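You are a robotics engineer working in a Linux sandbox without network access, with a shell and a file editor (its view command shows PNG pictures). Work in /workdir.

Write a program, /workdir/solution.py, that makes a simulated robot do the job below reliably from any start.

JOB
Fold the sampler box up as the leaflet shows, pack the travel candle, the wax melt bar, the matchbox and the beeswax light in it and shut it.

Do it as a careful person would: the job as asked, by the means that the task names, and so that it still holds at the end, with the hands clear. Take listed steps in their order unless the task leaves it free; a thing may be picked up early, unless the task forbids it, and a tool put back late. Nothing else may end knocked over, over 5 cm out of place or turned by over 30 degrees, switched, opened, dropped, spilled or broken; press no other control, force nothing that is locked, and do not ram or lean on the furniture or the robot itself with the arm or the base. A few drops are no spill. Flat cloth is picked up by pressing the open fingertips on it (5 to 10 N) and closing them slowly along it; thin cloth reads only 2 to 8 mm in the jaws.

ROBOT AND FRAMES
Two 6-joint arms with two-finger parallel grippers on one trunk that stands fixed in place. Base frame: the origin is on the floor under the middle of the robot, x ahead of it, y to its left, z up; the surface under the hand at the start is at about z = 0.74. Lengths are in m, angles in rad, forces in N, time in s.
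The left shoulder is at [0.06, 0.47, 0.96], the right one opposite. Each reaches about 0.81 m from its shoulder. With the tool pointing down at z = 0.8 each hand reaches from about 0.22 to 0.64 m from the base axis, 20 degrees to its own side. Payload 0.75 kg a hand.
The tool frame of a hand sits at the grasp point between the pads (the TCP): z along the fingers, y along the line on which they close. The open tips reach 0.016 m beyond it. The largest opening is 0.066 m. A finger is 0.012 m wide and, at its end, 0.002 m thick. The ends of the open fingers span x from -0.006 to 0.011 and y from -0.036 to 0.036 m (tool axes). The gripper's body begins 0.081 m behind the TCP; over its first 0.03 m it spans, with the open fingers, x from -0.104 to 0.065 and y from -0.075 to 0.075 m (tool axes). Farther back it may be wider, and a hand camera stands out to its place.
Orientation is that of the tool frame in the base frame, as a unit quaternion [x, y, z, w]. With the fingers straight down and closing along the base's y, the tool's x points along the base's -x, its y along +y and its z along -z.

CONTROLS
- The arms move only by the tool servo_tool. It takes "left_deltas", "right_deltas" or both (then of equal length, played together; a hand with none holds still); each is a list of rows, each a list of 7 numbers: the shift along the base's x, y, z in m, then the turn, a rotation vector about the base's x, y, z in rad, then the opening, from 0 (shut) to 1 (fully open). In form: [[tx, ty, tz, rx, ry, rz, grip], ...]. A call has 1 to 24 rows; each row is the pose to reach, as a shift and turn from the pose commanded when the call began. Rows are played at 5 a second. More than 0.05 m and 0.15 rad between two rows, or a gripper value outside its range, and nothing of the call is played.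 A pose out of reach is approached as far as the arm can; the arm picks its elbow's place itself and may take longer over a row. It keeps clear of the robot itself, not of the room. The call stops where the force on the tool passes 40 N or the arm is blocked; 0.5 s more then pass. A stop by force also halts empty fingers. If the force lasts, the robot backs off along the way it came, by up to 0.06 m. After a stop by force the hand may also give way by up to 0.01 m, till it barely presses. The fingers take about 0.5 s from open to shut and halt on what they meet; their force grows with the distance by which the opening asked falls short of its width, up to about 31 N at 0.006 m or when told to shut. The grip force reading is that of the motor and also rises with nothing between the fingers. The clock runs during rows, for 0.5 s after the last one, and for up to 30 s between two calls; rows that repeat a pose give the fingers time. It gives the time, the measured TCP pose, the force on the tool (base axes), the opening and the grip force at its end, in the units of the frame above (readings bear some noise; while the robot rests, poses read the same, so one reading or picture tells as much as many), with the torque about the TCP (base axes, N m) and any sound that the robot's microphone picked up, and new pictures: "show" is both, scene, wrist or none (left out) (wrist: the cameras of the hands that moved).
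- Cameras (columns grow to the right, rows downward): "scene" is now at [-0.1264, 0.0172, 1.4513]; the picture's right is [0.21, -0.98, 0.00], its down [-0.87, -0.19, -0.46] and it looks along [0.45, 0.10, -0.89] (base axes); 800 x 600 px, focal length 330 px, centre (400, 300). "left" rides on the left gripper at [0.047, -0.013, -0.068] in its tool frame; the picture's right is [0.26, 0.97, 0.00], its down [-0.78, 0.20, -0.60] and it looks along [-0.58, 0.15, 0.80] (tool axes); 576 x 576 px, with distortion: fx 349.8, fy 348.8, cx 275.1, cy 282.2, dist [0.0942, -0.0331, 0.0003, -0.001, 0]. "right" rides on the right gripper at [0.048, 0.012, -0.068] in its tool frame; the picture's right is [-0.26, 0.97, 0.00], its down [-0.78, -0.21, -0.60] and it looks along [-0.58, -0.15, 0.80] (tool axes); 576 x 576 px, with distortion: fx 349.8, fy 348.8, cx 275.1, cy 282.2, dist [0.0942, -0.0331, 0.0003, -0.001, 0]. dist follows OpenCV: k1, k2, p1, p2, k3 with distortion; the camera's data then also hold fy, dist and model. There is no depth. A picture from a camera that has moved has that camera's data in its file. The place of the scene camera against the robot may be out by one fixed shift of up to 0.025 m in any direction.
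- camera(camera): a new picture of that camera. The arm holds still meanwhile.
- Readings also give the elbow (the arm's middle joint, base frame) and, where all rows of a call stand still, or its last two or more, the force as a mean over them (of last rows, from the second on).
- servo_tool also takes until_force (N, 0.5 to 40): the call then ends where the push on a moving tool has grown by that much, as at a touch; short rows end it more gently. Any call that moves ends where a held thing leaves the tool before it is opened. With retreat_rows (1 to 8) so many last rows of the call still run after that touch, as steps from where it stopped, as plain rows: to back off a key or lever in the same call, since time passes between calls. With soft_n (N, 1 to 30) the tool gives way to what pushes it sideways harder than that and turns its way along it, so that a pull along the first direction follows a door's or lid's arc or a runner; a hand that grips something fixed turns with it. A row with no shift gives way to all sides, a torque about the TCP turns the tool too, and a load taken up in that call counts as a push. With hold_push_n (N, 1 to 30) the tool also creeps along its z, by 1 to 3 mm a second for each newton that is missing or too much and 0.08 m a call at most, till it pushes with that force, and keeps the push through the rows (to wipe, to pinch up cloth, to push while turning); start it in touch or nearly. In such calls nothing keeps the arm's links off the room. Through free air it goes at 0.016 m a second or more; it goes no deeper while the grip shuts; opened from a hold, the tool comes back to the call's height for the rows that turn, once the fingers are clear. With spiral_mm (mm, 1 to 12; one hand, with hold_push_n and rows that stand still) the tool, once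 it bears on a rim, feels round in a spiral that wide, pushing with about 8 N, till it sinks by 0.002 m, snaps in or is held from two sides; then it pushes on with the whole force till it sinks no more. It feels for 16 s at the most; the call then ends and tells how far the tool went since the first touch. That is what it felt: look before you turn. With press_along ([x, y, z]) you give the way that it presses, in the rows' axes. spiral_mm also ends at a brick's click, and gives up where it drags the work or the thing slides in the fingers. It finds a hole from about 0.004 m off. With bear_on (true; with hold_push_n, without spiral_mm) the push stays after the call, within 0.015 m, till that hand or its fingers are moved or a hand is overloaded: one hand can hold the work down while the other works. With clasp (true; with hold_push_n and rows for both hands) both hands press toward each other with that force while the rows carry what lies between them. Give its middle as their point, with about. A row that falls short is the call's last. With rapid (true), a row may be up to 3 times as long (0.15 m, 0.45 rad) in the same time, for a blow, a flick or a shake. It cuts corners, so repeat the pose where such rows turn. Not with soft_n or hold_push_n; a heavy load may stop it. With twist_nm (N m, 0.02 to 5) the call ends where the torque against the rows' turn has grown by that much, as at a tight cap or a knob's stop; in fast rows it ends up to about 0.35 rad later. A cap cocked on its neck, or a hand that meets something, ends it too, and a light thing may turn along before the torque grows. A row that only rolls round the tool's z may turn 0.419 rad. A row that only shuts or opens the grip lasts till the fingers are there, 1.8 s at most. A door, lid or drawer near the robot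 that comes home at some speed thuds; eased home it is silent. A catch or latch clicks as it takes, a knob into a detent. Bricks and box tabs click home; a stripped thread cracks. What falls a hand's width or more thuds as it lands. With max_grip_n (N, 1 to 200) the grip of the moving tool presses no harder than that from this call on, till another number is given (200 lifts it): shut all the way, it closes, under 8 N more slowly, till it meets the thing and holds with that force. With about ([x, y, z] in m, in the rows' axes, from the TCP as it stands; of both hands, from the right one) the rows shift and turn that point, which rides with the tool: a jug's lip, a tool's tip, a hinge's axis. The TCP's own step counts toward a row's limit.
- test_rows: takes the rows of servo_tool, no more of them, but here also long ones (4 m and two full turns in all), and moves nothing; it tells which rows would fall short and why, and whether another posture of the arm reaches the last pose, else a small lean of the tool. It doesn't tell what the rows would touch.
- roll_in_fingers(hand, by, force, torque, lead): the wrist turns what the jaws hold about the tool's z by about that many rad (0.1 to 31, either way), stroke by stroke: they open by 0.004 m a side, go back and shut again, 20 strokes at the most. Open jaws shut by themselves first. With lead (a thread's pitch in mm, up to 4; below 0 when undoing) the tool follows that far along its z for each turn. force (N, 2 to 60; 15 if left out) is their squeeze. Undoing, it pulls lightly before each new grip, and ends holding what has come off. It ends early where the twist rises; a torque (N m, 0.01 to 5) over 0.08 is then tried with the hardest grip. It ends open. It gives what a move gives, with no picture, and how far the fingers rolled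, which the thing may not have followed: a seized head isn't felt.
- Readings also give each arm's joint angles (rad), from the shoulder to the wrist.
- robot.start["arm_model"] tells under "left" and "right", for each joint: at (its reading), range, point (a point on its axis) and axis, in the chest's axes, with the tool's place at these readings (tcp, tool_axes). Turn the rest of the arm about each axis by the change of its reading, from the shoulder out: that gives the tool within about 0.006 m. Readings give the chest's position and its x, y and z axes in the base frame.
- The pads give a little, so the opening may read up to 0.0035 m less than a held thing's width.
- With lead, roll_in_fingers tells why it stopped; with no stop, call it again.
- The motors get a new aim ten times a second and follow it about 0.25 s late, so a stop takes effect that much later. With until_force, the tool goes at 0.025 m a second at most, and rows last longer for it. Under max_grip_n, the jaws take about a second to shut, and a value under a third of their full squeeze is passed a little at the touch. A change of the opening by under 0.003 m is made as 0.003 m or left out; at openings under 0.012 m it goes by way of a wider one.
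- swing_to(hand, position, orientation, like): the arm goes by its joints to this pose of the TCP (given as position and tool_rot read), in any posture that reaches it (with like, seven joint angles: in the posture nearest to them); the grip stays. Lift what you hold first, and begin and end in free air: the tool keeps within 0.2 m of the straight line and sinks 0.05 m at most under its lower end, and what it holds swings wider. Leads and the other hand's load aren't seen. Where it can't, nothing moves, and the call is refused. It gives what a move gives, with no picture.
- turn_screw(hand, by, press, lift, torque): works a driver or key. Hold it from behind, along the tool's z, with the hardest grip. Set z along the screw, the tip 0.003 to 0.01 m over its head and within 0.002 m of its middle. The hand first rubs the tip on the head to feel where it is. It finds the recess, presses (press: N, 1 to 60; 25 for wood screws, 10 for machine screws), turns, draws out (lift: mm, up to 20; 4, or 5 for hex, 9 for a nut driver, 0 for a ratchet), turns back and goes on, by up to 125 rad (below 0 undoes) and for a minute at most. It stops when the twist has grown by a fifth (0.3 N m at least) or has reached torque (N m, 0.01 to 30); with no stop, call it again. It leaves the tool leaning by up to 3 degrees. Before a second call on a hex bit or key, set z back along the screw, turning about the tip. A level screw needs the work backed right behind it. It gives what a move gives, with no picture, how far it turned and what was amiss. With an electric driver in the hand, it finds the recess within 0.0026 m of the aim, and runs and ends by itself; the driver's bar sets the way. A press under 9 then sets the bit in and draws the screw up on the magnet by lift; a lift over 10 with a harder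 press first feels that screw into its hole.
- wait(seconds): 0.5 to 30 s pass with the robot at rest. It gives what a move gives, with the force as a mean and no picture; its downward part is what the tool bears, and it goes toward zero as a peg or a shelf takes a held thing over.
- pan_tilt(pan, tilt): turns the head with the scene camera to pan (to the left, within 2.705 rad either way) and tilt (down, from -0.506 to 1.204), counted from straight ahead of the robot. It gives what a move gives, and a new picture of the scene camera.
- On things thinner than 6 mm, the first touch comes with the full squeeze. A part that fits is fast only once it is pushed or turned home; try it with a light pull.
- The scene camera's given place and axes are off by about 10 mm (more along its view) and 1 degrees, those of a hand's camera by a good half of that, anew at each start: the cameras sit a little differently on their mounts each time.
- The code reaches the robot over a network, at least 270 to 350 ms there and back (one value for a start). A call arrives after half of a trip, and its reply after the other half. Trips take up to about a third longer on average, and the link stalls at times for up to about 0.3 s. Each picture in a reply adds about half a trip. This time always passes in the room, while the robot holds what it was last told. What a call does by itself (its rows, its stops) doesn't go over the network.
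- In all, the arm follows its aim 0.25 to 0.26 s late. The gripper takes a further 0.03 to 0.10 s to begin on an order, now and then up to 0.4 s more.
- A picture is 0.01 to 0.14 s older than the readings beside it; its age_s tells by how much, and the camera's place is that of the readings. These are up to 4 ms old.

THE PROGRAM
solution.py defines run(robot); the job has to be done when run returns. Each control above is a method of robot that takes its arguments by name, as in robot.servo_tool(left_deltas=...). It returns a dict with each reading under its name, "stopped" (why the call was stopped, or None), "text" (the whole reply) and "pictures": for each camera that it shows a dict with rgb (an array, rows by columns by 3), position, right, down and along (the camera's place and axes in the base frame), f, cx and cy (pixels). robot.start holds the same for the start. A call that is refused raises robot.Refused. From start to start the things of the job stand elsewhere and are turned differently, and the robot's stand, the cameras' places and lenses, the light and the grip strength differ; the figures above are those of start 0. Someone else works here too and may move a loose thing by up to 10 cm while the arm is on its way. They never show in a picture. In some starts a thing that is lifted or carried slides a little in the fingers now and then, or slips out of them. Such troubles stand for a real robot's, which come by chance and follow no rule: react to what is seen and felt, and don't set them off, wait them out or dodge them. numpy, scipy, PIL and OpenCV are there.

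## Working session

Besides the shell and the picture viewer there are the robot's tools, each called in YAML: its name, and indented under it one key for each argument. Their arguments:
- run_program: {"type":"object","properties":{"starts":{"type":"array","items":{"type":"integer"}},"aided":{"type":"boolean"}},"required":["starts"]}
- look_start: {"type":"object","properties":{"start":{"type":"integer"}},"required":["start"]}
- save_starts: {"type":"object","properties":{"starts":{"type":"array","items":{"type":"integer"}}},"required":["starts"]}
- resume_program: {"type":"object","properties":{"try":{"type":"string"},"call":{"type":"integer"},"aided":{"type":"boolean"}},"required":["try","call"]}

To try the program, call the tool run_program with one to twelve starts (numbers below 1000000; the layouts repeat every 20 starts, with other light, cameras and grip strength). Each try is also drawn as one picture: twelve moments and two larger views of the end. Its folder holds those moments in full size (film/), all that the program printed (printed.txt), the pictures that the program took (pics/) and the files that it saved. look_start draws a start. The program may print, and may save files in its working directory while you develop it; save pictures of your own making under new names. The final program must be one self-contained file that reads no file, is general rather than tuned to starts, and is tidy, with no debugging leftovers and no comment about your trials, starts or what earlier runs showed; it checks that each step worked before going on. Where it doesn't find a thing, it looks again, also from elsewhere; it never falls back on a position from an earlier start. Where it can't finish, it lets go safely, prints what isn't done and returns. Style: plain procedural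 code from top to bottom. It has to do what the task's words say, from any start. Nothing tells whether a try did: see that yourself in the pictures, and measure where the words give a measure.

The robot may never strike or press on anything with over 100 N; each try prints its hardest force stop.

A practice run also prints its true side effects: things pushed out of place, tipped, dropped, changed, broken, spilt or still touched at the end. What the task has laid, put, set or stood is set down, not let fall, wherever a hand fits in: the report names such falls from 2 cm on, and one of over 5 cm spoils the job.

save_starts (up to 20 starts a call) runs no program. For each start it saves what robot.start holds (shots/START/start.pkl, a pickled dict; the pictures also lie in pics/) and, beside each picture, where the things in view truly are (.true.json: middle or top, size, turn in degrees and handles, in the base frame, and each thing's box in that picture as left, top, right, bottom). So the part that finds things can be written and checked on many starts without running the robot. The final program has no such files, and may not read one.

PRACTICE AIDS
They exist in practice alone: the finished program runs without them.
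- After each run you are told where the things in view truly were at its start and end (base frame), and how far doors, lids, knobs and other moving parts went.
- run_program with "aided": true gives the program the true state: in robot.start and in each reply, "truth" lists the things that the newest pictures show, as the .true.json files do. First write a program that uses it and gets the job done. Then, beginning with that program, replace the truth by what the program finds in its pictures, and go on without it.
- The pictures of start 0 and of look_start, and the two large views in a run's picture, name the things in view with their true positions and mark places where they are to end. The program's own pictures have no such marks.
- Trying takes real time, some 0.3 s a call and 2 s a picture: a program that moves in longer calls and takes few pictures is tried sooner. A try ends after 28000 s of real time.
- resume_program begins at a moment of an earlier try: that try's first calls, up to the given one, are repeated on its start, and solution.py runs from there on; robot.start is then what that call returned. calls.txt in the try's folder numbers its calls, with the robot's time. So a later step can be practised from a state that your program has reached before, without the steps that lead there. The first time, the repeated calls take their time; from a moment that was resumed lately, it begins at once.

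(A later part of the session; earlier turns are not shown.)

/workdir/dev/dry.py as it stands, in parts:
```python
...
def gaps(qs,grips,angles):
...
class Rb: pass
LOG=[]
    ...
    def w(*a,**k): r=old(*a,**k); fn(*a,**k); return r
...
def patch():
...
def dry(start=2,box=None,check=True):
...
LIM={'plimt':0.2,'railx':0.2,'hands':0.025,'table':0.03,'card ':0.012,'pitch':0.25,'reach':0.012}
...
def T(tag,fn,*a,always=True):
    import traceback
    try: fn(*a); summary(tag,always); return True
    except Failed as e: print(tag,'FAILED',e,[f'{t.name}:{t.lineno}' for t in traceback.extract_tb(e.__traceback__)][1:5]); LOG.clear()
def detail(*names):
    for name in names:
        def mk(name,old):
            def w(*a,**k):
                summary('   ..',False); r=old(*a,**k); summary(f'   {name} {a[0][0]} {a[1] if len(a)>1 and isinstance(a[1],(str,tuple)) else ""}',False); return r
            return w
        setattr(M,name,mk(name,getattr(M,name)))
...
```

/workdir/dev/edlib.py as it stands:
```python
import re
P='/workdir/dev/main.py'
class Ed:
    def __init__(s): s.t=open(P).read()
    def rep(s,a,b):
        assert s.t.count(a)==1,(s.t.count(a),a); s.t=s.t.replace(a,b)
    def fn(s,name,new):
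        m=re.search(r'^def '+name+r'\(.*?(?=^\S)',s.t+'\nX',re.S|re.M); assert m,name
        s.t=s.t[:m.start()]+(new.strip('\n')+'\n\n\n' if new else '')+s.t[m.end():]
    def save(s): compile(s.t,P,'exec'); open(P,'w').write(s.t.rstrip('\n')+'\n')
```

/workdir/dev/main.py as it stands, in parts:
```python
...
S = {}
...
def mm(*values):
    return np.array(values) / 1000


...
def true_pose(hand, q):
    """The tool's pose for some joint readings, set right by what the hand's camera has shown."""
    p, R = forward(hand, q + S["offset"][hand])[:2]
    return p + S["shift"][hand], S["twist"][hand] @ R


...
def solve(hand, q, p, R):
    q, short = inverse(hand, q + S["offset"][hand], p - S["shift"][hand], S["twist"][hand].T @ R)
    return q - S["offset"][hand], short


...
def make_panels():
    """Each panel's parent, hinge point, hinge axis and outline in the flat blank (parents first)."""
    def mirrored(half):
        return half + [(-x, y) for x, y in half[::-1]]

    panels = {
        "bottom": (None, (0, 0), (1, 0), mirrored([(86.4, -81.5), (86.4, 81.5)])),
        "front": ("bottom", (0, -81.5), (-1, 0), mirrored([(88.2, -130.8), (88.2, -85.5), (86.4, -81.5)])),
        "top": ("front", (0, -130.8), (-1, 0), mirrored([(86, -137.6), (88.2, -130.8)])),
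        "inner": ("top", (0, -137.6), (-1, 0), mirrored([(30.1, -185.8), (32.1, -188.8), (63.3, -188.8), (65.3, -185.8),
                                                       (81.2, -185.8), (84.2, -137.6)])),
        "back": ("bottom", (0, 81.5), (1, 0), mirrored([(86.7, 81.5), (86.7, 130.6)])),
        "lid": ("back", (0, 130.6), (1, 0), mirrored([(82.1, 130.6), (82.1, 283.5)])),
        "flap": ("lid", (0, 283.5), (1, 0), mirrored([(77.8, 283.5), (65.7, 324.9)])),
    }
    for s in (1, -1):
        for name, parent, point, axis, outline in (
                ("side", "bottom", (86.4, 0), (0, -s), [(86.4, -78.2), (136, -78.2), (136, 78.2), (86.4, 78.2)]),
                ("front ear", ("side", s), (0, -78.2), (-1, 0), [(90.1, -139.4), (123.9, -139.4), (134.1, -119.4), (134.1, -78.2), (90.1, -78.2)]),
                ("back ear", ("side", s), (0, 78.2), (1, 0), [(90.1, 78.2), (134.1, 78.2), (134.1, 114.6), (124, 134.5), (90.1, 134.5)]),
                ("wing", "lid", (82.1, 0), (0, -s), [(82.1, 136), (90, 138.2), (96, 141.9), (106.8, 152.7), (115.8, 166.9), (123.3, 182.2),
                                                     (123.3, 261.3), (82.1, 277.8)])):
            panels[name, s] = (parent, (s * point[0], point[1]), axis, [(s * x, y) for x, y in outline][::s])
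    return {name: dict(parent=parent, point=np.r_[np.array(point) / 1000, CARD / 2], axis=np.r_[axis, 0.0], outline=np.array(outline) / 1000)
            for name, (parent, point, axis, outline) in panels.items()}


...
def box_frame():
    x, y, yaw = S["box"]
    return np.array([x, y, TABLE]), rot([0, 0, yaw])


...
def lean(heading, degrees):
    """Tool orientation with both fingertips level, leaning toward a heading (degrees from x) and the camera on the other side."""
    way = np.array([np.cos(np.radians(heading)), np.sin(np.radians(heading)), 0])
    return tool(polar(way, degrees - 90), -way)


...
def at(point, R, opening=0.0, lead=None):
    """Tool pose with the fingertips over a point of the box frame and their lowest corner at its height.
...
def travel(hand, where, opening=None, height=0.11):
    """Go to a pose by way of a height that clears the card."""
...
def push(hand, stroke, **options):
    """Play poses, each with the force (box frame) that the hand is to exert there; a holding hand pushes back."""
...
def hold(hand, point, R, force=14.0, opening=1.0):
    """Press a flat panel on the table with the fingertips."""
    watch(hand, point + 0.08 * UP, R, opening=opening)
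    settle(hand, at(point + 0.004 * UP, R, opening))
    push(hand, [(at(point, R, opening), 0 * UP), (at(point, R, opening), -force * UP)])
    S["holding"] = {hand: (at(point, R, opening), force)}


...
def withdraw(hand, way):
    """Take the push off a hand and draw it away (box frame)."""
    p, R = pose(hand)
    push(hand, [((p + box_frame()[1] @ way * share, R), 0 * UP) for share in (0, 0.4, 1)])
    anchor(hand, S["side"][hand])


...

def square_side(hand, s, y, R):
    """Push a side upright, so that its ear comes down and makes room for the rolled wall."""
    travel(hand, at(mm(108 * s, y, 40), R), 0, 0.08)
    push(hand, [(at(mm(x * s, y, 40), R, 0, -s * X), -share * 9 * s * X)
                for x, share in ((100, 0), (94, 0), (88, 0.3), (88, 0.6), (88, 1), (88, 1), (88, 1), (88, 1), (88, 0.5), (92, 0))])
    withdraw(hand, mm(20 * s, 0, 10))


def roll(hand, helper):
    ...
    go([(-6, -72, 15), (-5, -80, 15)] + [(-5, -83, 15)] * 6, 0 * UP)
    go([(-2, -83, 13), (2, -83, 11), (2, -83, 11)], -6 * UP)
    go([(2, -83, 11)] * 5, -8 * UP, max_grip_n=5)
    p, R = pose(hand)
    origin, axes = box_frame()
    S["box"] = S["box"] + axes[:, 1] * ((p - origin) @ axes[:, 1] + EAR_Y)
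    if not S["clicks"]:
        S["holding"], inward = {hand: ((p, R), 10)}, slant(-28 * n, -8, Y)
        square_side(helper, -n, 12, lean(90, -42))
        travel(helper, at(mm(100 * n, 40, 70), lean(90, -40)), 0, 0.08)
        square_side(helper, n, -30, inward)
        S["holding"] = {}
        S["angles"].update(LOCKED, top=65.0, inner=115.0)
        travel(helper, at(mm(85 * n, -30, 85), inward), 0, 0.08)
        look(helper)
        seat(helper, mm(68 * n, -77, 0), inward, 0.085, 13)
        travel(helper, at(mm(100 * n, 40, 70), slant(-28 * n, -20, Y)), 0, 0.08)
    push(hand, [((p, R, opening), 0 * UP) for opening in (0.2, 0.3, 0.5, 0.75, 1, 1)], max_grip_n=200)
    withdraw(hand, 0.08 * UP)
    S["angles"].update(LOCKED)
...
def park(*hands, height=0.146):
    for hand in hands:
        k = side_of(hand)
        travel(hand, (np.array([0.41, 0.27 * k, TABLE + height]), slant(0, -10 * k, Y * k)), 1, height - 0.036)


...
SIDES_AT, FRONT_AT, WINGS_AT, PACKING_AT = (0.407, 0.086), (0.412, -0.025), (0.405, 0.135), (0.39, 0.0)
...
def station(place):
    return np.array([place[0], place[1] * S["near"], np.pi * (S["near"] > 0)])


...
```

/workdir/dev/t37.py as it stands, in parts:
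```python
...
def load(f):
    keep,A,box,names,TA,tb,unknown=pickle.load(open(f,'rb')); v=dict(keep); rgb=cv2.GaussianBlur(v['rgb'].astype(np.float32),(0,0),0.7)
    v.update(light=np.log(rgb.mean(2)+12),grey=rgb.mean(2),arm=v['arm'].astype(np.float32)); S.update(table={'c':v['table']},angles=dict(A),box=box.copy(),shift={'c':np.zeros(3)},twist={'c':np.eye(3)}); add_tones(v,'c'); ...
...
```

View /workdir/runs/108_start12/film.png

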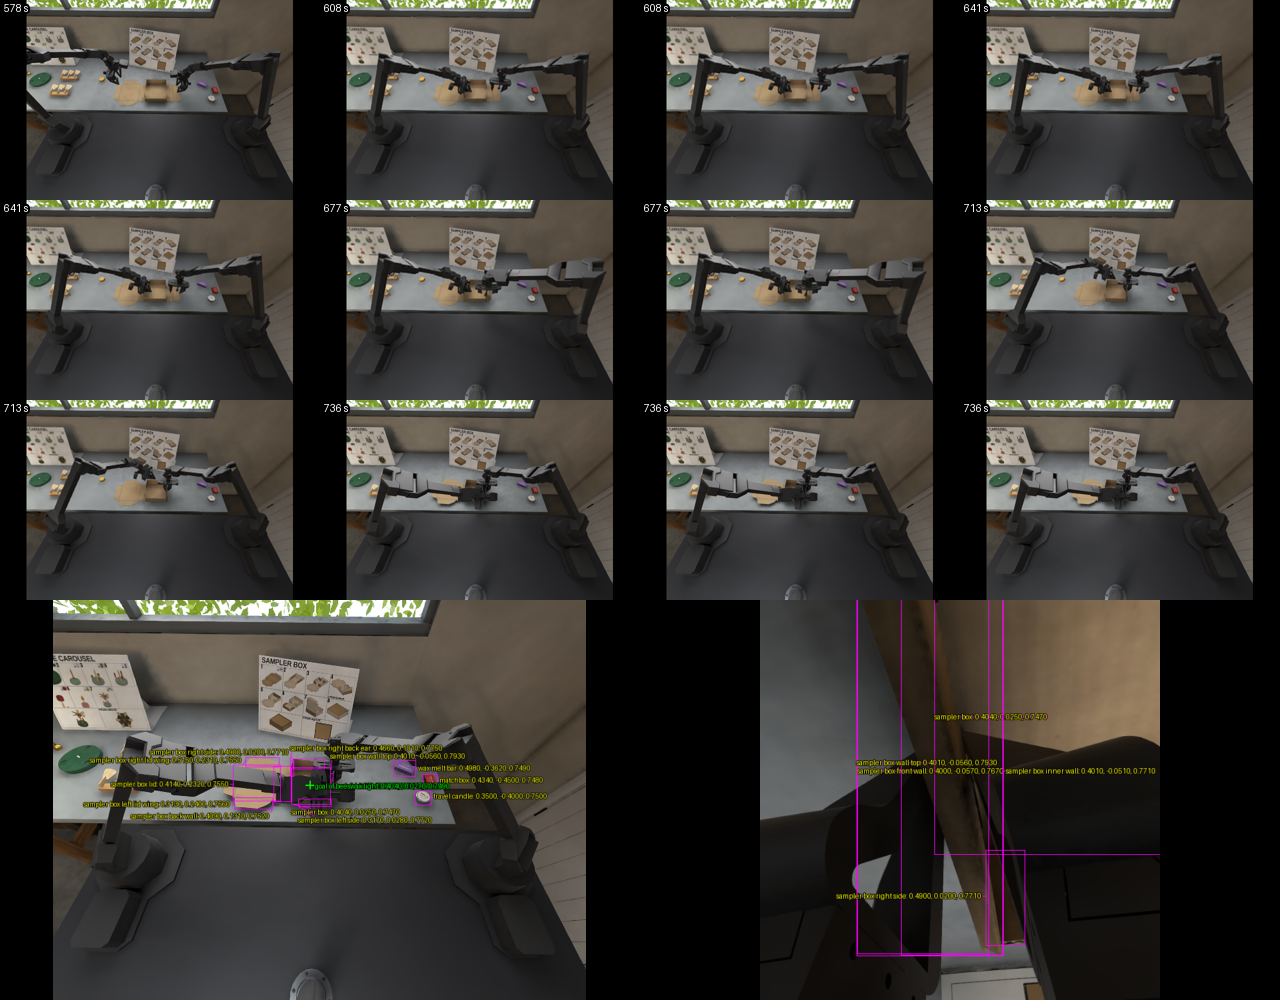

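```bash
cd /workdir; tail -22 runs/108*/calls.txt | cut -c1-260; cat dev/t35.py; cat dev/dry.py
```

```text
302 687.6 s servo_tool
303 690.1 s servo_tool
304 692.5 s servo_tool
305 694.7 s servo_tool
306 696.6 s servo_tool
307 698.5 s servo_tool
308 701.3 s servo_tool
309 702.4 s servo_tool
310 704.5 s servo_tool
311 707.1 s servo_tool
312 708.7 s servo_tool
313 710.7 s servo_tool
314 713.0 s servo_tool
315 716.2 s servo_tool
316 717.9 s servo_tool
317 720.7 s servo_tool
318 726.5 s servo_tool
319 728.7 s servo_tool
320 731.8 s servo_tool
321 733.5 s servo_tool
322 735.4 s servo_tool
323 735.7 s camera
import sys; sys.path.insert(0,'/workdir/dev')
from dry import *
patch(); detail('pry','sweep','raise_front','roll','lift_lid','swing_ear','watch'); LIM.update(railx=0.17,table=0.02,hands=0.045); LIM['card ']=0.004
M.pushing=lambda h,w,*a:true_pose(h,solve(h,S['goal'][h],*w[:2])[0])+w[2:]
dry(2); S["box"]=station(SIDES_AT)
a,b=map(int,sys.argv[1:3])
for i,(name,fn,*x) in enumerate(M.STEPS):
    if i<5 or i>=b or (x and x[0] in ITEMS): continue
    S['check']=i>=a; S['box']=station({5:SIDES_AT,6:SIDES_AT,7:FRONT_AT,8:FRONT_AT,9:WINGS_AT}.get(i,PACKING_AT))
    if i>=a: T(name,fn,*x)
    else:
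        import io,contextlib
        with contextlib.redirect_stdout(io.StringIO()): fn(*x)
        LOG.clear()
"""dev only: clearances and dry runs of main.py"""
import main as M, pickle, json, sys
from main import *
from scipy.spatial import cKDTree
def _hull(A,B,n=14):
    A,B=np.array(A,float),np.array(B,float); out=[]
    for k in np.linspace(0,1,n):
        Q=A+(B-A)*k
        for a,b in zip(Q,np.roll(Q,-1,0)): out+=list(np.linspace(a,b,max(2,int(np.linalg.norm(b-a)/6)+1)))
    return np.array(out)
def _box(x0,x1,y0,y1,z0,z1):
    g=[np.linspace(a,b,int(abs(b-a)/7)+2) for a,b in((x0,x1),(y0,y1),(z0,z1))]
    P=np.stack(np.meshgrid(*g,indexing='ij'),-1); m=np.ones(P.shape[:3],bool); m[1:-1,1:-1,1:-1]=False; return P[m]
_rect=lambda x0,x1,y0,y1,z:[(x0,y0,z),(x1,y0,z),(x1,y1,z),(x0,y1,z)]
FINGER=np.vstack([_hull(_rect(-2,7.9,0,2.1,16),_rect(-29,28,4,24,-56),19),_hull(_rect(-29,28,4,24,-56),_rect(-22,22,3,23,-81),5)])
BODY={'rail':_box(-26,26,-76,76,-108,-81),'plate':_box(-44,-26,-30,30,-110,-92),'motor':_box(-48,14,-20,20,-146,-108),
 'cam':np.vstack([_box(40,65,-24,24,-102,-76),_box(26,45,-18,18,-100,-90)]),
 'd405':np.vstack([_hull([(-72,-22,-122),(-72,22,-122),(-88,22,-148),(-88,-22,-148)],[(-112,-22,-100),(-112,22,-100),(-130,22,-128),(-130,-22,-128)],8),_box(-75,-48,-20,20,-146,-122)]),
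 'wrist':_box(-28,28,-28,28,-200,-146)}
def cloud(hand,q,grip):
    p,R=true_pose(hand,q); pts=forward(hand,q)[2]; w=grip*OPENING*500
    parts={'finger':np.vstack([(FINGER+[0,w,0])*[1,s,1] for s in(1,-1)]),**BODY}
    out={k:p+v/1000@R.T for k,v in parts.items()}
    a=unit(pts[2]-pts[4]); u=unit(np.cross(a,UP)); v=np.cross(a,u)
    out['forearm']=np.array([pts[4]+a*t+0.033*(u*np.cos(k)+v*np.sin(k)) for t in np.arange(0,0.2,0.015) for k in np.arange(0,6.28,0.5)])
    return out
def panel_dist(P,angles):
    R,t=fold(angles); best=(9,None)
    for i,n in enumerate(NAMES):
        L=(P-t[i])@R[i]; o=cv2.convexHull(PANELS[n]['outline'].astype(np.float32))[:,0]; sd=unit(np.roll(o,-1,0)-o)
        d=-(sd[:,0]*(L[:,1:2]-o[:,1])-sd[:,1]*(L[:,:1]-o[:,0])).min(1); z=np.abs(L[:,2]-CARD/2)-CARD/2
        dist=np.where((d>0)|(z>0),np.hypot(np.maximum(d,0),np.maximum(z,0)),np.maximum(d,z)).min()
        if dist<best[0]: best=(dist,n)
    return best
def gaps(qs,grips,angles):
    C={h:cloud(h,qs[h],grips[h]) for h in HANDS}; out={}
    lab={h:np.array([k for k,v in C[h].items() for _ in v]) for h in HANDS}; A,B=[np.vstack(list(C[h].values())) for h in HANDS]
    d,i=cKDTree(B).query(A,distance_upper_bound=0.06); k=d.argmin()
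    out['hands']=(min(d[k],0.06),f"{lab['left'][k]}/{lab['right'][min(i[k],len(B)-1)]}")
    for h in HANDS:
        body=np.vstack([v for k,v in C[h].items() if k!='finger']); l=lab[h][len(C[h]['finger']):]; k=body[:,2].argmin()
        out['table '+h[0]]=(body[k,2]-TABLE,l[k]); low=body[body[:,2]<TABLE+0.26]
        if len(low): out['card '+h[0]]=panel_dist(low[::2],angles)
    return out

class Rb: pass
LOG=[]
def note(e):
    f=sys._getframe(2); names=[]
    while f and len(names)<6:
        if f.f_code.co_filename.endswith('main.py'): names.append((f.f_code.co_name,f.f_lineno))
        f=f.f_back
    w=names[0][0] if names else ''; names=[n for n in names if n[0] not in('travel','push','settle','shut_fingers')]; w+=f':{names[0][1]}' if names else ''
    LOG.append({k:(v[0],f'{v[1]} {w}'.strip()) for k,v in e.items()})
def fake_drive(paths,touch=False,**o):
    rows=schedule(paths); S['ncalls']+=(len(rows)+23)//24; S['nrows']+=len(rows)
    for k,row in enumerate(rows):
        for h,st in row.items():
            S['command'][h],S['goal'][h],S['side'][h],S['grip'][h]=st
            q=S['goal'][h]; pts=forward(h,q)[2]; p,R=forward(h,q)[:2]
            lo,hi=S['arm'][h]['range'].T; g=np.minimum(q-lo,hi-q)
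            note({'plimt '+h[0]:(g.min(),f'j{g.argmin()}'),'pitch '+h[0]:(abs(q[4]),''),'reach '+h[0]:(0.608-np.linalg.norm(pts[4]-pts[1]),''),'railx '+h[0]:(min((p+R@[0,y,-0.095])[0] for y in(-0.076,0.076)),'')})
        if S['check'] and (k%3==0 or k==len(rows)-1): note({a:(v[0],f'{v[1]} {k}/{len(rows)}') for a,v in gaps(S['goal'],S['grip'],S['angles']).items()})
def after(name,fn):
    old=getattr(M,name)
    def w(*a,**k): r=old(*a,**k); fn(*a,**k); return r
    setattr(M,name,w)
def patch():
    M.drive=fake_drive; M.joints=lambda h:S['goal'][h] if h in S['goal'] else np.array(S['reply'][h+'_joint angles'])[JOINTS]
    M.look=lambda *a,**k:True; M.pose=goal; M.call=lambda *a,**k:None; M.spy=lambda *a:0.0; M.holds=lambda *a:True
    after('pry',lambda h,name,edge,R,end,*a:S['angles'].update({k:min(0.45*v,M.angle_of(k)+18) if v>30 else 0.4*v for k,v in end.items()}))
    after('sweep',lambda h,name,edge,R,end,*a:S['angles'].update({name:0.6*end}))
    after('swing_ear',lambda h,name,end:S['angles'].update({name:88}))
    after('raise_front',lambda h:S['angles'].update(front=52,top=50,inner=24))
    after('roll',lambda *h:S.update(clicks=2) or S['angles'].update(front=90,top=90,inner=90))
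    after('withdraw',lambda h,way:S['angles'].update(back=89,lid=84,flap=92) if abs(way[1]+0.04)<1e-6 else None)
    after('lift_lid',lambda h,*a:S['angles'].update(back=22,lid=10))
def dry(start=2,box=None,check=True):
    r=Rb(); r.start=pickle.load(open(f'/workdir/shots/{start}/start.pkl','rb')); begin(r); t={}
    for cam in ('scene','left','right'): t.update({x['name']:x for x in json.load(open(f'/workdir/shots/{start}/pics/000_{cam}.true.json'))['things']})
    T=lambda n:np.r_[t[n]['centre'][:2],np.radians(t[n]['yaw'])]
    S.update(box=T('sampler box') if box is None else np.r_[box[:2],np.radians(box[2])],check=check,ncalls=0,nrows=0,items={n:T(n) for n in ITEMS if n in t},things=t); LOG.clear()
    S['near']=1 if np.cos(S['box'][2])<0 else -1
    S['room']=np.ones((341,341)); change=way_to(station(SIDES_AT))
    S["busy"] = M.clearance(footprint(box_parts(), [S["box"] + share * change for share in shares(change)] + [station(FRONT_AT)]))
    step_aside(); LOG.clear()
    return roles()
LIM={'plimt':0.2,'railx':0.2,'hands':0.025,'table':0.03,'card ':0.012,'pitch':0.25,'reach':0.012}
def summary(tag='',always=True):
    worst={}
    for e in LOG:
        for k,v in e.items():
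            if k not in worst or v[0]<worst[k][0]: worst[k]=v
    LOG.clear(); s=' '.join(f"{k}={v[0]*(57.3 if k[0]=='p' else 1000):.0f}({v[1]})" for k,v in sorted(worst.items()) if v[0]<LIM[k[:5]])
    if s or always: print(tag,'|',s)
def T(tag,fn,*a,always=True):
    import traceback
    try: fn(*a); summary(tag,always); return True
    except Failed as e: print(tag,'FAILED',e,[f'{t.name}:{t.lineno}' for t in traceback.extract_tb(e.__traceback__)][1:5]); LOG.clear()
def detail(*names):
    for name in names:
        def mk(name,old):
            def w(*a,**k):
                summary('   ..',False); r=old(*a,**k); summary(f'   {name} {a[0][0]} {a[1] if len(a)>1 and isinstance(a[1],(str,tuple)) else ""}',False); return r
            return w
        setattr(M,name,mk(name,getattr(M,name)))
def short(n): return n if isinstance(n,str) else n[0].replace('front ','f').replace('back ','b')+('+' if n[1]>0 else '-')
def synth(hand,where=None):
    for h in HANDS: S['reply'][h+'_width']=S['grip'][h]*OPENING
    p,R=goal(hand); gp,gR=S['given'][hand]
    v=make_view(S['robot'].start['pictures'][hand]); v.update(p=p+R@gp,R=R@gR,tcp=p); mark_arms(v,hand); return v
def quality(v,angles,names,target=None):
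    e=visible_edges(v,angles); prior=np.r_[0.01,0.01,0.04,0.01,0.01,0.004,[10.0]*len(names)]
    def f(x):
        R,t=fold({**angles,**{n:angles.get(n,0)+d for n,d in zip(names,x[6:])}})
        return (project(corrected(v,x),np.einsum('nij,nj->ni',R[e['panel']],e['flat'])+t[e['panel']])*e['normal']).sum(1)
    x=np.zeros(len(prior)); J=np.stack([(f(x+d)-f(x))/0.01 for d in np.diag(prior)*0.01],1); w=np.where(e['crease'],0.2,1)/4.0**2
    sd=np.sqrt(np.diag(np.linalg.inv(J.T@(J*w[:,None])+np.eye(len(x)))))*prior
    cut=[(np.isin(e['panel'],family([n]))&~e['crease']).sum() for n in names]
    return (~e['crease']).sum(),e['crease'].sum(),sd,cut
def qlook(hand,unknown=None,first=False):
    names=list(unknown or {}); c,k,sd,cut=quality(synth(hand),S['angles'],names)
    f=sys._getframe(1)
    while f.f_code.co_name in('watch','hold','w'): f=f.f_back
    s=f"{f.f_code.co_name}:{f.f_lineno} {hand[0]} cut={c} crease={k} yaw={sd[2]*57.3:.1f} xyz={(sd[3:6]*1000).round(1)} "+' '.join(f"{short(n)}@{M.angle_of(n):.0f}:{a:.1f}[{m}]" for n,a,m in zip(names,sd[6:],cut))
    if s!=S.get('lastq'): print(s)
    S['lastq']=s; return True
```

```bash
cd /workdir/dev; cat > t52.py <<'E'
import sys,glob; sys.path.insert(0,'/workdir/dev')
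from dry import *
run=glob.glob(f'/workdir/runs/{sys.argv[1]}*')[0]
st=pickle.load(open(run+'/state_z.pkl','rb'))[1]; S.update(st); S['box']=np.array([0.409,0.013,0.0])
log=pickle.load(open(run+'/log.pkl','rb'))
o,B=box_frame(); cur={}
for c,h,cmd,q,F,Mo,side,g in log:
    cur[h]=q
    if int(sys.argv[2])<=c<=int(sys.argv[3]):
        p,R=true_pose(h,q); pg,Rg=true_pose(h,g)
        print(c,h[0],'tip',((p+R@[0.003,0,0.016]-o)@B*1000).round(),'goal',((pg+Rg@[0.003,0,0.016]-o)@B*1000).round(),'z',R[:,2].round(2),'F',F.round(),'q',q.round(2), gaps(cur,{'left':0,'right':0.1},S['angles'])['hands'] if h=='right' else '')
E
python t52.py 108 314 322; python t52.py 107 320 335
```

```text
314 l tip [107.  15.  40.] goal [108.  14.  43.] z [-0.01 -0.66 -0.75] F [-6.  4.  2.] q [0.56 0.97 1.09 0.9  0.84 1.67] 
314 r tip [ 15. -75.   3.] goal [ 12. -81.  -3.] z [-0.    0.04 -1.  ] F [ 2.  2. 13.] q [0.82 0.92 1.13 0.06 1.06 0.76] (np.float64(0.055586354423444256), 'cam/rail')
315 l tip [95. 11. 43.] goal [94. 11. 43.] z [ 0.01 -0.67 -0.74] F [-7.  4.  3.] q [0.58 0.92 1.18 0.94 0.79 1.63] 
315 r tip [ 15. -75.   3.] goal [  9. -84. -14.] z [ 0.    0.04 -1.  ] F [ 3.  5. 24.] q [0.82 0.91 1.14 0.05 1.04 0.77] (np.float64(0.04585964372439457), 'cam/rail')
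316 l tip [115.  12.  52.] goal [115.  11.  53.] z [ 0.01 -0.67 -0.74] F [-7.  6.  2.] q [0.56 0.96 1.06 0.88 0.85 1.7 ] 
316 r tip [ 15. -75.   3.] goal [  9. -84. -14.] z [ 0.01  0.05 -1.  ] F [ 3.  5. 23.] q [0.82 0.91 1.14 0.05 1.04 0.76] (0.06, 'finger/forearm')
317 l tip [-98.  43.  75.] goal [-100.   42.   73.] z [ 0.01 -0.64 -0.77] F [ 3. -4. -3.] q [0.82 0.42 2.03 1.35 0.46 1.28] 
317 r tip [ 15. -75.   3.] goal [  9. -84. -14.] z [ 0.01  0.05 -1.  ] F [ 3.  3. 23.] q [0.82 0.91 1.14 0.05 1.04 0.77] (0.06, 'finger/forearm')
318 l tip [-108.  -14.   65.] goal [-108.  -15.   66.] z [ 0.39 -0.21 -0.89] F [-1.  6.  1.] q [ 1.21  0.58  1.63 -0.47  0.63  0.59] 
318 r tip [ 15. -75.   3.] goal [  9. -84. -14.] z [ 0.01  0.05 -1.  ] F [-1. -1. 20.] q [0.82 0.91 1.14 0.05 1.04 0.76] (np.float64(0.050470355233996414), 'd405/forearm')
319 l tip [-110.  -26.   39.] goal [-108.  -28.   42.] z [ 0.46 -0.11 -0.88] F [-1.  0.  2.] q [ 1.27  0.71  1.5  -0.58  0.76  0.13] 
319 r tip [ 15. -75.   3.] goal [  9. -84. -14.] z [ 0.01  0.05 -1.  ] F [-0. -1. 20.] q [0.82 0.91 1.14 0.05 1.04 0.76] (0.06, 'finger/forearm')
320 l tip [-87. -31.  43.] goal [-95. -32.  42.] z [ 0.47 -0.12 -0.87] F [ 8. -9. -2.] q [ 1.23  0.73  1.45 -0.58  0.75  0.08] 
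320 r tip [ 16. -75.   3.] goal [  9. -84. -14.] z [ 0.01  0.05 -1.  ] F [-0. -0. 20.] q [0.82 0.91 1.14 0.05 1.04 0.76] (np.float64(0.049629804863364546), 'finger/cam')
321 l tip [-96. -25.  44.] goal [-107.  -31.   53.] z [ 0.48 -0.1  -0.87] F [ 14. -14. -11.] q [ 1.25  0.71  1.47 -0.59  0.78  0.1 ] 
321 r tip [  8. -68.   3.] goal [  9. -84. -14.] z [-0.    0.05 -1.  ] F [-5.  4. 21.] q [0.84 0.91 1.14 0.07 1.04 0.76] (np.float64(0.05139132922819145), 'finger/cam')
322 l tip [-98. -21.  47.] goal [-85. -28.  87.] z [ 0.44 -0.07 -0.9 ] F [ 0. -2. -0.] q [ 1.23  0.71  1.44 -0.51  0.83  0.01] 
322 r tip [  6. -66.   4.] goal [  9. -84. -14.] z [-0.01  0.06 -1.  ] F [-2. -3.  2.] q [0.84 0.91 1.14 0.07 1.04 0.77] (np.float64(0.04865062862089852), 'rail/cam')
320 l tip [-97.  41.  75.] goal [-99.  40.  73.] z [ 0.   -0.64 -0.77] F [ 4. -4. -3.] q [0.82 0.43 2.01 1.33 0.47 1.3 ] 
320 r tip [ 17. -78.   4.] goal [ 10. -86. -13.] z [ 0.    0.03 -1.  ] F [ 1.  0. 21.] q [0.82 0.92 1.12 0.05 1.07 0.77] (0.06, 'finger/forearm')
321 l tip [-108.  -17.   64.] goal [-106.  -17.   66.] z [ 0.39 -0.21 -0.89] F [-2.  6.  1.] q [ 1.21  0.58  1.62 -0.47  0.63  0.58] 
321 r tip [ 17. -78.   4.] goal [ 10. -86. -13.] z [ 0.    0.03 -1.  ] F [ 0.  0. 21.] q [0.82 0.92 1.12 0.05 1.07 0.76] (np.float64(0.05040584766031571), 'd405/forearm')
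322 l tip [-109.  -28.   40.] goal [-107.  -30.   42.] z [ 0.46 -0.11 -0.88] F [-0.  1.  2.] q [ 1.26  0.72  1.48 -0.57  0.77  0.12] 
322 r tip [ 17. -78.   4.] goal [ 10. -86. -13.] z [ 0.    0.03 -1.  ] F [-0.  1. 21.] q [0.82 0.92 1.12 0.05 1.07 0.76] (np.float64(0.059237975363188304), 'rail/cam')
323 l tip [-84. -35.  46.] goal [-51. -21.  50.] z [ 0.49 -0.13 -0.86] F [-20.   8.  -6.] q [ 1.23  0.74  1.43 -0.6   0.76  0.07] 
323 r tip [ 19. -78.   4.] goal [-13. -72. -16.] z [ 0.    0.04 -1.  ] F [19.  3. 20.] q [0.81 0.92 1.12 0.05 1.06 0.76] (np.float64(0.05061262269956537), 'finger/cam')
325 l tip [-86. -34.  43.] goal [-93. -35.  42.] z [ 0.48 -0.13 -0.87] F [ 9. -9. -4.] q [ 1.23  0.73  1.44 -0.58  0.76  0.08] 
325 r tip [ 18. -78.   4.] goal [ 10. -86. -13.] z [ 0.    0.03 -1.  ] F [-3. -1. 19.] q [0.82 0.92 1.12 0.05 1.06 0.76] (np.float64(0.05053401744884663), 'finger/cam')
327 l tip [-94. -28.  44.] goal [-106.  -34.   53.] z [ 0.48 -0.11 -0.87] F [ 13. -14. -12.] q [ 1.24  0.72  1.47 -0.6   0.77  0.1 ] 
327 r tip [ 10. -72.   4.] goal [ 10. -86. -13.] z [-0.01  0.03 -1.  ] F [-6.  1. 20.] q [0.83 0.92 1.12 0.06 1.07 0.77] (np.float64(0.051433020672051286), 'rail/cam')
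328 l tip [-88. -71.  57.] goal [-69. -76.  72.] z [ 0.43 -0.09 -0.9 ] F [-8. 18. -9.] q [ 1.24  0.84  1.15 -0.43  0.96 -0.07] 
328 r tip [ 23. -86.   7.] goal [ 10. -86. -13.] z [ 0.    0.02 -1.  ] F [ -2. -11.  25.] q [0.81 0.91 1.12 0.04 1.08 0.72] (np.float64(0.05126257575516653), 'finger/cam')
329 l tip [-82. -80.  57.] goal [-69. -76.  62.] z [ 0.45 -0.13 -0.88] F [-16.  19.  -8.] q [ 1.24  0.85  1.14 -0.46  0.91 -0.06] 
329 r tip [ 28. -89.   7.] goal [ 10. -86. -13.] z [ 0.01  0.02 -1.  ] F [ 5. -8. 26.] q [0.8  0.91 1.12 0.03 1.07 0.71] (np.float64(0.051008898180562194), 'finger/cam')
330 l tip [-80. -80.  58.] goal [-69. -76.  62.] z [ 0.46 -0.13 -0.88] F [-12.  16. -13.] q [ 1.24  0.86  1.13 -0.46  0.92 -0.07] 
330 r tip [ 30. -90.   8.] goal [ 10. -86. -13.] z [ 0.02  0.02 -1.  ] F [ 9. -4. 27.] q [0.79 0.91 1.12 0.03 1.07 0.71] (np.float64(0.05017528341671445), 'finger/cam')
331 l tip [-79. -82.  58.] goal [-69. -76.  62.] z [ 0.46 -0.14 -0.88] F [-11.  -2. -10.] q [ 1.24  0.85  1.14 -0.47  0.9  -0.07] 
331 r tip [ 32. -90.   8.] goal [ 10. -86. -13.] z [ 0.02  0.02 -1.  ] F [10. -4. 22.] q [0.79 0.91 1.12 0.03 1.07 0.71] (np.float64(0.05045414211108817), 'finger/cam')
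332 l tip [-77. -78.  58.] goal [-69. -76.  62.] z [ 0.46 -0.13 -0.88] F [-16.   2. -10.] q [ 1.23  0.85  1.14 -0.47  0.91 -0.06] 
332 r tip [ 33. -89.   7.] goal [ 10. -86. -13.] z [ 0.03  0.03 -1.  ] F [10. -6. 22.] q [0.79 0.91 1.12 0.03 1.06 0.73] (np.float64(0.04980898569693473), 'finger/cam')
333 l tip [-78. -71.  47.] goal [-83. -63.  22.] z [ 0.43 -0.11 -0.89] F [-2.  1.  1.] q [ 1.22  0.86  1.16 -0.44  0.91 -0.05] 
333 r tip [ 31. -86.   5.] goal [ 10. -86. -13.] z [ 0.03  0.03 -1.  ] F [-2. -2.  2.] q [0.8  0.92 1.12 0.02 1.05 0.77] (np.float64(0.04890723565072361), 'rail/cam')
334 l tip [-78. -69.  43.] goal [-83. -63.  22.] z [ 0.43 -0.1  -0.9 ] F [-4.  9. 19.] q [ 1.22  0.86  1.15 -0.43  0.91 -0.06] 
334 r tip [ 32. -88.   5.] goal [ 31. -86.   5.] z [ 0.03  0.02 -1.  ] F [-2. -4. -0.] q [0.8  0.92 1.12 0.02 1.06 0.76] (np.float64(0.04521537028041795), 'rail/cam')
```

```bash
cd /workdir/dev; python - <<'E'
from edlib import *
e=Ed()
e.rep('''        square_side(helper, -n, 12, lean(90, -42))
        travel(helper, at(mm(100 * n, 40, 70), lean(90, -40)), 0, 0.08)
        square_side(helper, n, -30, inward)
''','''        square_side(helper, -n)
        square_side(helper, n)
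''')
e.fn('square_side','''def square_side(hand, s):
    """Push a side upright with the back of a finger, so that its ear comes down and makes room for the rolled wall."""
    R = lean(90, -42)
    travel(hand, at(mm(108 * s, 12, 40), R), 0, 0.08)
    push(hand, [(at(mm(x * s, 12, 40), R, 0, -s * X), -share * 9 * s * X)
                for x, share in ((100, 0), (94, 0), (88, 0.3), (88, 0.6), (88, 1), (88, 1), (88, 1), (88, 1), (88, 0.5), (92, 0))])
    withdraw(hand, mm(20 * s, 0, 10))
''')
e.save()
E
cat > t53.py <<'E'
import sys; sys.path.insert(0,'/workdir/dev')
from dry import *
patch(); detail('square_side','seat'); LIM.update(railx=0.2,table=0.03,hands=0.06); LIM['card ']=0.01; LIM['pitch']=0.4
M.pushing=lambda h,w,*a:true_pose(h,solve(h,S['goal'][h],*w[:2])[0])+w[2:]
for st in (2,12):
    f,b,n=dry(st); S["box"]=station(FRONT_AT); S['angles'].update({('side',1):85,('side',-1):85,('front ear',1):88,('front ear',-1):88,('back ear',1):85,('back ear',-1):85,'front':50,'top':50,'inner':24})
    park(f,b); hold(b, mm(0, 35, 2.8), lean(90, -34), 13, 0); LOG.clear(); S['angles'].update(front=89,top=70,inner=110)
    T('roll',M.roll,f,b)
E
python t53.py
```

```text
   .. | hands=22(rail/cam 2/3 push:1139) plimt l=7(j1 push:1139)
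   square_side r  | hands=39(rail/cam 3/11 push:1119)
   square_side r  | hands=26(rail/finger 3/11 travel:1118)
   .. | hands=37(forearm/d405 27/31 travel:1162) pitch r=16(travel:1162)
   seat r  | hands=24(cam/finger 3/4 push:975)
roll | hands=24(cam/finger 0/6 travel:1165) pitch r=22(travel:1165) railx r=195(travel:1165)
   .. | hands=22(cam/rail 2/3 push:1139) plimt r=7(j1 push:1139)
   square_side l  | hands=39(cam/rail 3/11 push:1119)
   square_side l  | hands=26(finger/rail 3/11 travel:1118)
   .. | hands=38(d405/forearm 27/31 travel:1162) pitch l=16(travel:1162)
   seat l  | hands=24(finger/cam 3/4 push:975)
roll | hands=24(finger/cam 0/6 travel:1165) pitch l=22(travel:1165) railx l=195(travel:1165)
```

resume_program:
  try: "097_start12"
  call: 262
  aided: true

```text
start 12: the program ran to its end; ended at 749 s after 75 calls; force stops 0; side effects: none; picture: runs/109_start12/film.png
truly, at the start (base frame, m): sampler box middle [0.407, 0.041, 0.741], turned -4.0 degrees; travel candle middle [0.35, -0.4, 0.75], turned -133.0 degrees; sampler box inside top [0.407, 0.042, 0.743], turned -4.0 degrees; wax melt bar middle [0.498, -0.362, 0.749], turned 61.0 degrees; matchbox middle [0.311, -0.269, 0.748], turned -139.0 degrees; beeswax light middle [0.536, 0.482, 0.749], turned 92.0 degrees; sampler box left side middle [0.296, 0.049, 0.741], turned to 0.0 degrees (shut 90.0, open 0.0); sampler box left back ear middle [0.304, 0.154, 0.741], turned to 0.0 degrees (shut 90.0, open 0.0); sampler box back wall middle [0.415, 0.147, 0.741], turned to -0.0 degrees (shut 90.0, open 0.0); sampler box left front ear middle [0.289, -0.059, 0.741], turned to -0.0 degrees (shut 90.0, open 0.0); sampler box front wall middle [0.399, -0.065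, 0.741], turned to -0.0 degrees (shut 90.0, open 0.0); sampler box left lid wing middle [0.321, 0.258, 0.741], turned to 0.0 degrees (shut 90.0, open 0.0); sampler box lid middle [0.422, 0.247, 0.741], turned to 0.0 degrees (shut 90.0, open 0.0); sampler box right side middle [0.518, 0.033, 0.741], turned to 0.0 degrees (shut 90.0, open 0.0); sampler box right back ear middle [0.525, 0.138, 0.741], turned to 0.0 degrees (shut 90.0, open 0.0); sampler box wall top middle [0.397, -0.093, 0.741], turned to -0.0 degrees (shut 90.0, open 0.0)
truly, at the end (base frame, m): sampler box middle [0.417, 0.016, 0.741], turned -3.0 degrees; travel candle middle [0.35, -0.4, 0.75], turned -133.0 degrees; sampler box inside top [0.417, 0.017, 0.743], turned -3.0 degrees; wax melt bar middle [0.498, -0.362, 0.749], turned 61.0 degrees; matchbox middle [0.434, -0.45, 0.748], turned -177.0 degrees; beeswax light middle [0.536, 0.482, 0.749], turned 92.0 degrees; sampler box left front ear middle [0.353, -0.062, 0.768], turned to 83.5 degrees (shut 90.0, open 0.0); sampler box inner wall middle [0.412, -0.074, 0.796], turned to 70.1 degrees (shut 90.0, open 0.0); sampler box left side middle [0.328, 0.021, 0.766], turned to 85.1 degrees (shut 90.0, open 0.0); sampler box wall top middle [0.411, -0.096, 0.784], turned to 36.8 degrees (shut 90.0, open 0.0); sampler box front wall middle [0.411, -0.081, 0.761], turned to 51.8 degrees (shut 90.0, open 0.0); sampler box lid middle [0.429, 0.223, 0.741], turned to -0.0 degrees (shut 90.0, open 0.0); sampler box lid flap middle [0.434, 0.319, 0.742], turned to 0.3 degrees (shut 90.0, open 0.0); sampler box left lid wing middle [0.328, 0.231, 0.742], turned to 0.3 degrees (shut 90.0, open 0.0); sampler box left back ear middle [0.36, 0.102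, 0.768], turned to 80.0 degrees (shut 90.0, open 0.0); sampler box right lid wing middle [0.53, 0.22, 0.742], turned to 0.4 degrees (shut 90.0, open 0.0)
truly, parts that move: sampler box left side turns from 90 (shut) to 0 (open) degrees: 0 at the start, 0 to 91.8 on the way, 85.1 at the end; sampler box left back ear turns from 90 (shut) to 0 (open) degrees: 0 at the start, 0 to 80.7 on the way, 80 at the end; sampler box back wall turns from 90 (shut) to 0 (open) degrees: -0 at the start, -1.4 to 0.3 on the way, 0 at the end; sampler box left front ear turns from 90 (shut) to 0 (open) degrees: -0 at the start, -0 to 93.1 on the way, 83.5 at the end; sampler box front wall turns from 90 (shut) to 0 (open) degrees: -0 at the start, -0.1 to 90.7 on the way, 51.8 at the end; sampler box left lid wing turns from 90 (shut) to 0 (open) degrees: 0 at the start, 0 to 0.3 on the way, 0.3 at the end; sampler box lid turns from 90 (shut) to 0 (open) degrees: 0 at the start, -0.2 to 0 on the way, -0 at the end; sampler box right side turns from 90 (shut) to 0 (open) degrees: 0 at the start, 0 to 91.2 on the way, 84.1 at the end
lock front: the front wall has sprung open
False
{'front': 51.8, 'top': 36.8, 'inner': 70.1, 'lid': -0.0, 'flap': 0.3, ('wing', 1): 0.4, ('side', -1): 85.1, ('front ear', -1): 83.5, ('back ear', -1): 80.0, ('wing', -1): 0.3}
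```

```bash
cd /workdir; cat runs/109*/trace.txt
```

```text
#262 == lock_front t=580 real=1
#264 look l 0.98 r=(0 -0 0) d=(0 1 1)  top=-0.2 inner=0.3 side+=84.1 side-=85.1 box=(412 18 1 0) 
#268 look l 0.98 r=(0 -0 -0) d=(-1 -0 -0)  front=-0.1 inner=0.3 side+=84.1 side-=85.1 box=(412 18 1 0) 
#274 look r 0.89 r=(-0 0 -0) d=(1 -1 -0) front=0/0 top=0/-0 inner=0 front=0.2 top=-0.2 side+=84.0 side-=85.1 box=(411 19 0 0) 
#284 look r 0.87 r=(-0 -0 0) d=(0 -1 1) front=26/27 top=11/10 inner=5/5 front=27.1 top=9.6 inner=4.6 side+=84.0 side-=83.3 box=(411 20 0 0) 
#291 look r 0.92 r=(-1 -0 0) d=(-0 2 1) front=50/48 top=4/25 inner=65/46 front=48.0 top=24.9 inner=46.0 side+=84.1 side-=85.0 box=(411 20 0 0) 
#301 STOP stopped in row 1 (right hand): the held thing left the tool; the comma
#302 STOP stopped in row 3 (right hand): the held thing left the tool; the comma
#315 look l 0.89 r=(-0 0 7) d=(-8 -11 -1)  front=90.5 top=60.9 inner=118.6 side+=90.9 side-=91.8 box=(424 9 1 -7) 
#315 saved seat
#316 before l tip=(-94 -40 84) miss=(0 0 0) F=(-3 7 1) w=0 front=90.5 top=60.9 inner=118.6 side+=90.9 side-=91.8 box=(424 9 1 -7)
#316    f r tip=(16 -80 5) miss=(10 4 17) F=(1 -2 19) w=10 front=90.5 top=60.9 inner=118.6 side+=90.9 side-=91.8 box=(424 9 1 -7)
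#318 travel l tip=(-69 -78 72) miss=(0 0 0) F=(-5 7 1) w=0 front=90.5 top=60.9 inner=118.6 side+=90.9 side-=91.8 box=(424 9 1 -7)
#318    f r tip=(16 -80 5) miss=(10 4 17) F=(1 -1 19) w=10 front=90.5 top=60.9 inner=118.6 side+=90.9 side-=91.8 box=(424 9 1 -7)
#323 settle l tip=(-67 -78 64) miss=(0 0 0) F=(-1 4 1) w=0 front=90.5 top=60.9 inner=118.6 side+=90.9 side-=91.7 box=(424 9 0 -7)
#323    f r tip=(16 -80 5) miss=(10 4 17) F=(1 -2 19) w=10 front=90.5 top=60.9 inner=118.6 side+=90.9 side-=91.7 box=(424 9 0 -7)
#324 time: 719.0 left_position: [0.3382, -0.0564, 0.8081] left_tool_rot: [0.715, 0.659, 0.092, 0.216] left_contact_force: [3.4, -4.9, 13.2] left_moment: [0
#325 push l tip=(-69 -77 53) miss=(3 -3 9) F=(4 -4 13) w=0 front=90.5 top=61.0 inner=118.5 side+=90.9 side-=91.7 box=(424 9 0 -7)
#325    f r tip=(16 -80 4) miss=(10 4 16) F=(1 -0 19) w=10 front=90.5 top=61.0 inner=118.5 side+=90.9 side-=91.7 box=(424 9 0 -7)
#326 time: 721.1 left_position: [0.3381, -0.0564, 0.808] left_tool_rot: [0.713, 0.661, 0.091, 0.216] left_contact_force: [6.1, -10.0, 15.1] left_moment: [0
#327 push l tip=(-69 -77 53) miss=(6 -6 18) F=(7 -9 15) w=0 front=90.5 top=61.2 inner=118.3 side+=90.9 side-=91.7 box=(423 9 0 -7)
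#327    f r tip=(16 -80 4) miss=(9 5 16) F=(2 -1 20) w=10 front=90.5 top=61.2 inner=118.3 side+=90.9 side-=91.7 box=(423 9 0 -7)
#328 time: 723.5 left_position: [0.3381, -0.056, 0.8076] left_tool_rot: [0.71, 0.665, 0.084, 0.214] left_contact_force: [7.4, -9.8, 19.5] left_mean force: 
#329 push l tip=(-70 -76 53) miss=(12 -10 30) F=(8 -9 20) w=0 front=90.5 top=65.5 inner=114.3 side+=90.9 side-=91.7 box=(423 9 0 -7)
#329    f r tip=(16 -80 4) miss=(9 5 16) F=(3 -0 19) w=10 front=90.5 top=65.5 inner=114.3 side+=90.9 side-=91.7 box=(423 9 0 -7)
#336 look r 0.89 r=(-0 0 -4) d=(4 2 -4) front=47/52 top=61/37 inner=48/70 front=51.8 top=36.8 inner=70.1 side-=85.1 box=(417 16 0 -3)  !fear-=90/84
#336 lock front: the front wall has sprung open
#337  front=51.8 top=36.8 inner=70.1 side-=85.1 box=(417 16 0 -3)
#337 saved z
```

```bash
cd /workdir/dev; sed -n 440,500p main.py; ls /workdir/runs/109_start12/pics | tail -20; ls /workdir/runs | tail -30
```

```text
        mount, agree = fit_mount(dict(view, p=given_p, R=given_R), S["reply"][hand + "_width"])
        if agree < 0.8:
            raise Failed(f"the {hand} camera does not show the fingertips clearly")
        S["mount"][hand] = mount
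    R = view["R"] @ given_R.T
    p, R = true_pose(hand, inverse(hand, joints(hand), view["p"] - R @ given_p, R)[0])
    view.update(p=p + R @ S["mount"][hand][0], R=R @ S["mount"][hand][1], tcp=p)
    mark_arms(view, hand)
    add_tones(view, hand)
    return view


def scene_view():
    view = corrected(make_view(call("camera", camera="scene")["pictures"]["scene"]), S["scene"])
    mark_arms(view, "scene")
    add_tones(view, "scene")
    return view


# ---------------------------------------------------------------- the box

# The box frame lies on the table under the middle of the bottom: y points to the lid, z up.
CARD = 0.0028
SIDE_X, WALL_Y, EAR_Y, WALL_TOP, LID_Y, FLAP_Y, WING_X = 0.0864, 0.0815, 0.0782, 0.1308, 0.1306, 0.2835, 0.0821
SIDE_HEIGHT, WALL_WIDTH = 0.0496, 0.0068


def make_panels():
    """Each panel's parent, hinge point, hinge axis and outline in the flat blank (parents first)."""
    def mirrored(half):
        return half + [(-x, y) for x, y in half[::-1]]

    panels = {
        "bottom": (None, (0, 0), (1, 0), mirrored([(86.4, -81.5), (86.4, 81.5)])),
        "front": ("bottom", (0, -81.5), (-1, 0), mirrored([(88.2, -130.8), (88.2, -85.5), (86.4, -81.5)])),
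        "top": ("front", (0, -130.8), (-1, 0), mirrored([(86, -137.6), (88.2, -130.8)])),
        "inner": ("top", (0, -137.6), (-1, 0), mirrored([(30.1, -185.8), (32.1, -188.8), (63.3, -188.8), (65.3, -185.8),
                                                       (81.2, -185.8), (84.2, -137.6)])),
        "back": ("bottom", (0, 81.5), (1, 0), mirrored([(86.7, 81.5), (86.7, 130.6)])),
        "lid": ("back", (0, 130.6), (1, 0), mirrored([(82.1, 130.6), (82.1, 283.5)])),
        "flap": ("lid", (0, 283.5), (1, 0), mirrored([(77.8, 283.5), (65.7, 324.9)])),
    }
    for s in (1, -1):
        for name, parent, point, axis, outline in (
                ("side", "bottom", (86.4, 0), (0, -s), [(86.4, -78.2), (136, -78.2), (136, 78.2), (86.4, 78.2)]),
                ("front ear", ("side", s), (0, -78.2), (-1, 0), [(90.1, -139.4), (123.9, -139.4), (134.1, -119.4), (134.1, -78.2), (90.1, -78.2)]),
                ("back ear", ("side", s), (0, 78.2), (1, 0), [(90.1, 78.2), (134.1, 78.2), (134.1, 114.6), (124, 134.5), (90.1, 134.5)]),
                ("wing", "lid", (82.1, 0), (0, -s), [(82.1, 136), (90, 138.2), (96, 141.9), (106.8, 152.7), (115.8, 166.9), (123.3, 182.2),
                                                     (123.3, 261.3), (82.1, 277.8)])):
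            panels[name, s] = (parent, (s * point[0], point[1]), axis, [(s * x, y) for x, y in outline][::s])
    return {name: dict(parent=parent, point=np.r_[np.array(point) / 1000, CARD / 2], axis=np.r_[axis, 0.0], outline=np.array(outline) / 1000)
            for name, (parent, point, axis, outline) in panels.items()}


PANELS = make_panels()
NAMES = list(PANELS)
EARS = list(product(("front ear", "back ear"), (1, -1)))
LOCKED = {"front": 89.4, "top": 84.0, "inner": 95.5, ("side", 1): 89.0, ("side", -1): 89.0, ("front ear", 1): 89.6, ("front ear", -1): 89.6}


def make_edges():
340_right.json
340_right.png
365_left.json
365_left.png
366_left.json
366_left.png
368_left.json
368_left.png
374_left.json
374_left.png
376_left.json
376_left.png
378_left.json
378_left.png
380_left.json
380_left.png
387_right.json
387_right.png
388_scene.json
388_scene.png
093_start0
093_start1
093_start18
093_start4
094_start0
095_start0
096_start1
096_start12
096_start18
096_start4
096_start7
096_start9
097_start1
097_start12
097_start18
097_start4
097_start7
097_start9
098_start7
099_start7
100_start12
101_start12
102_start12
103_start12
104_start12
105_start12
106_start12
107_start12
108_start12
109_start12
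```

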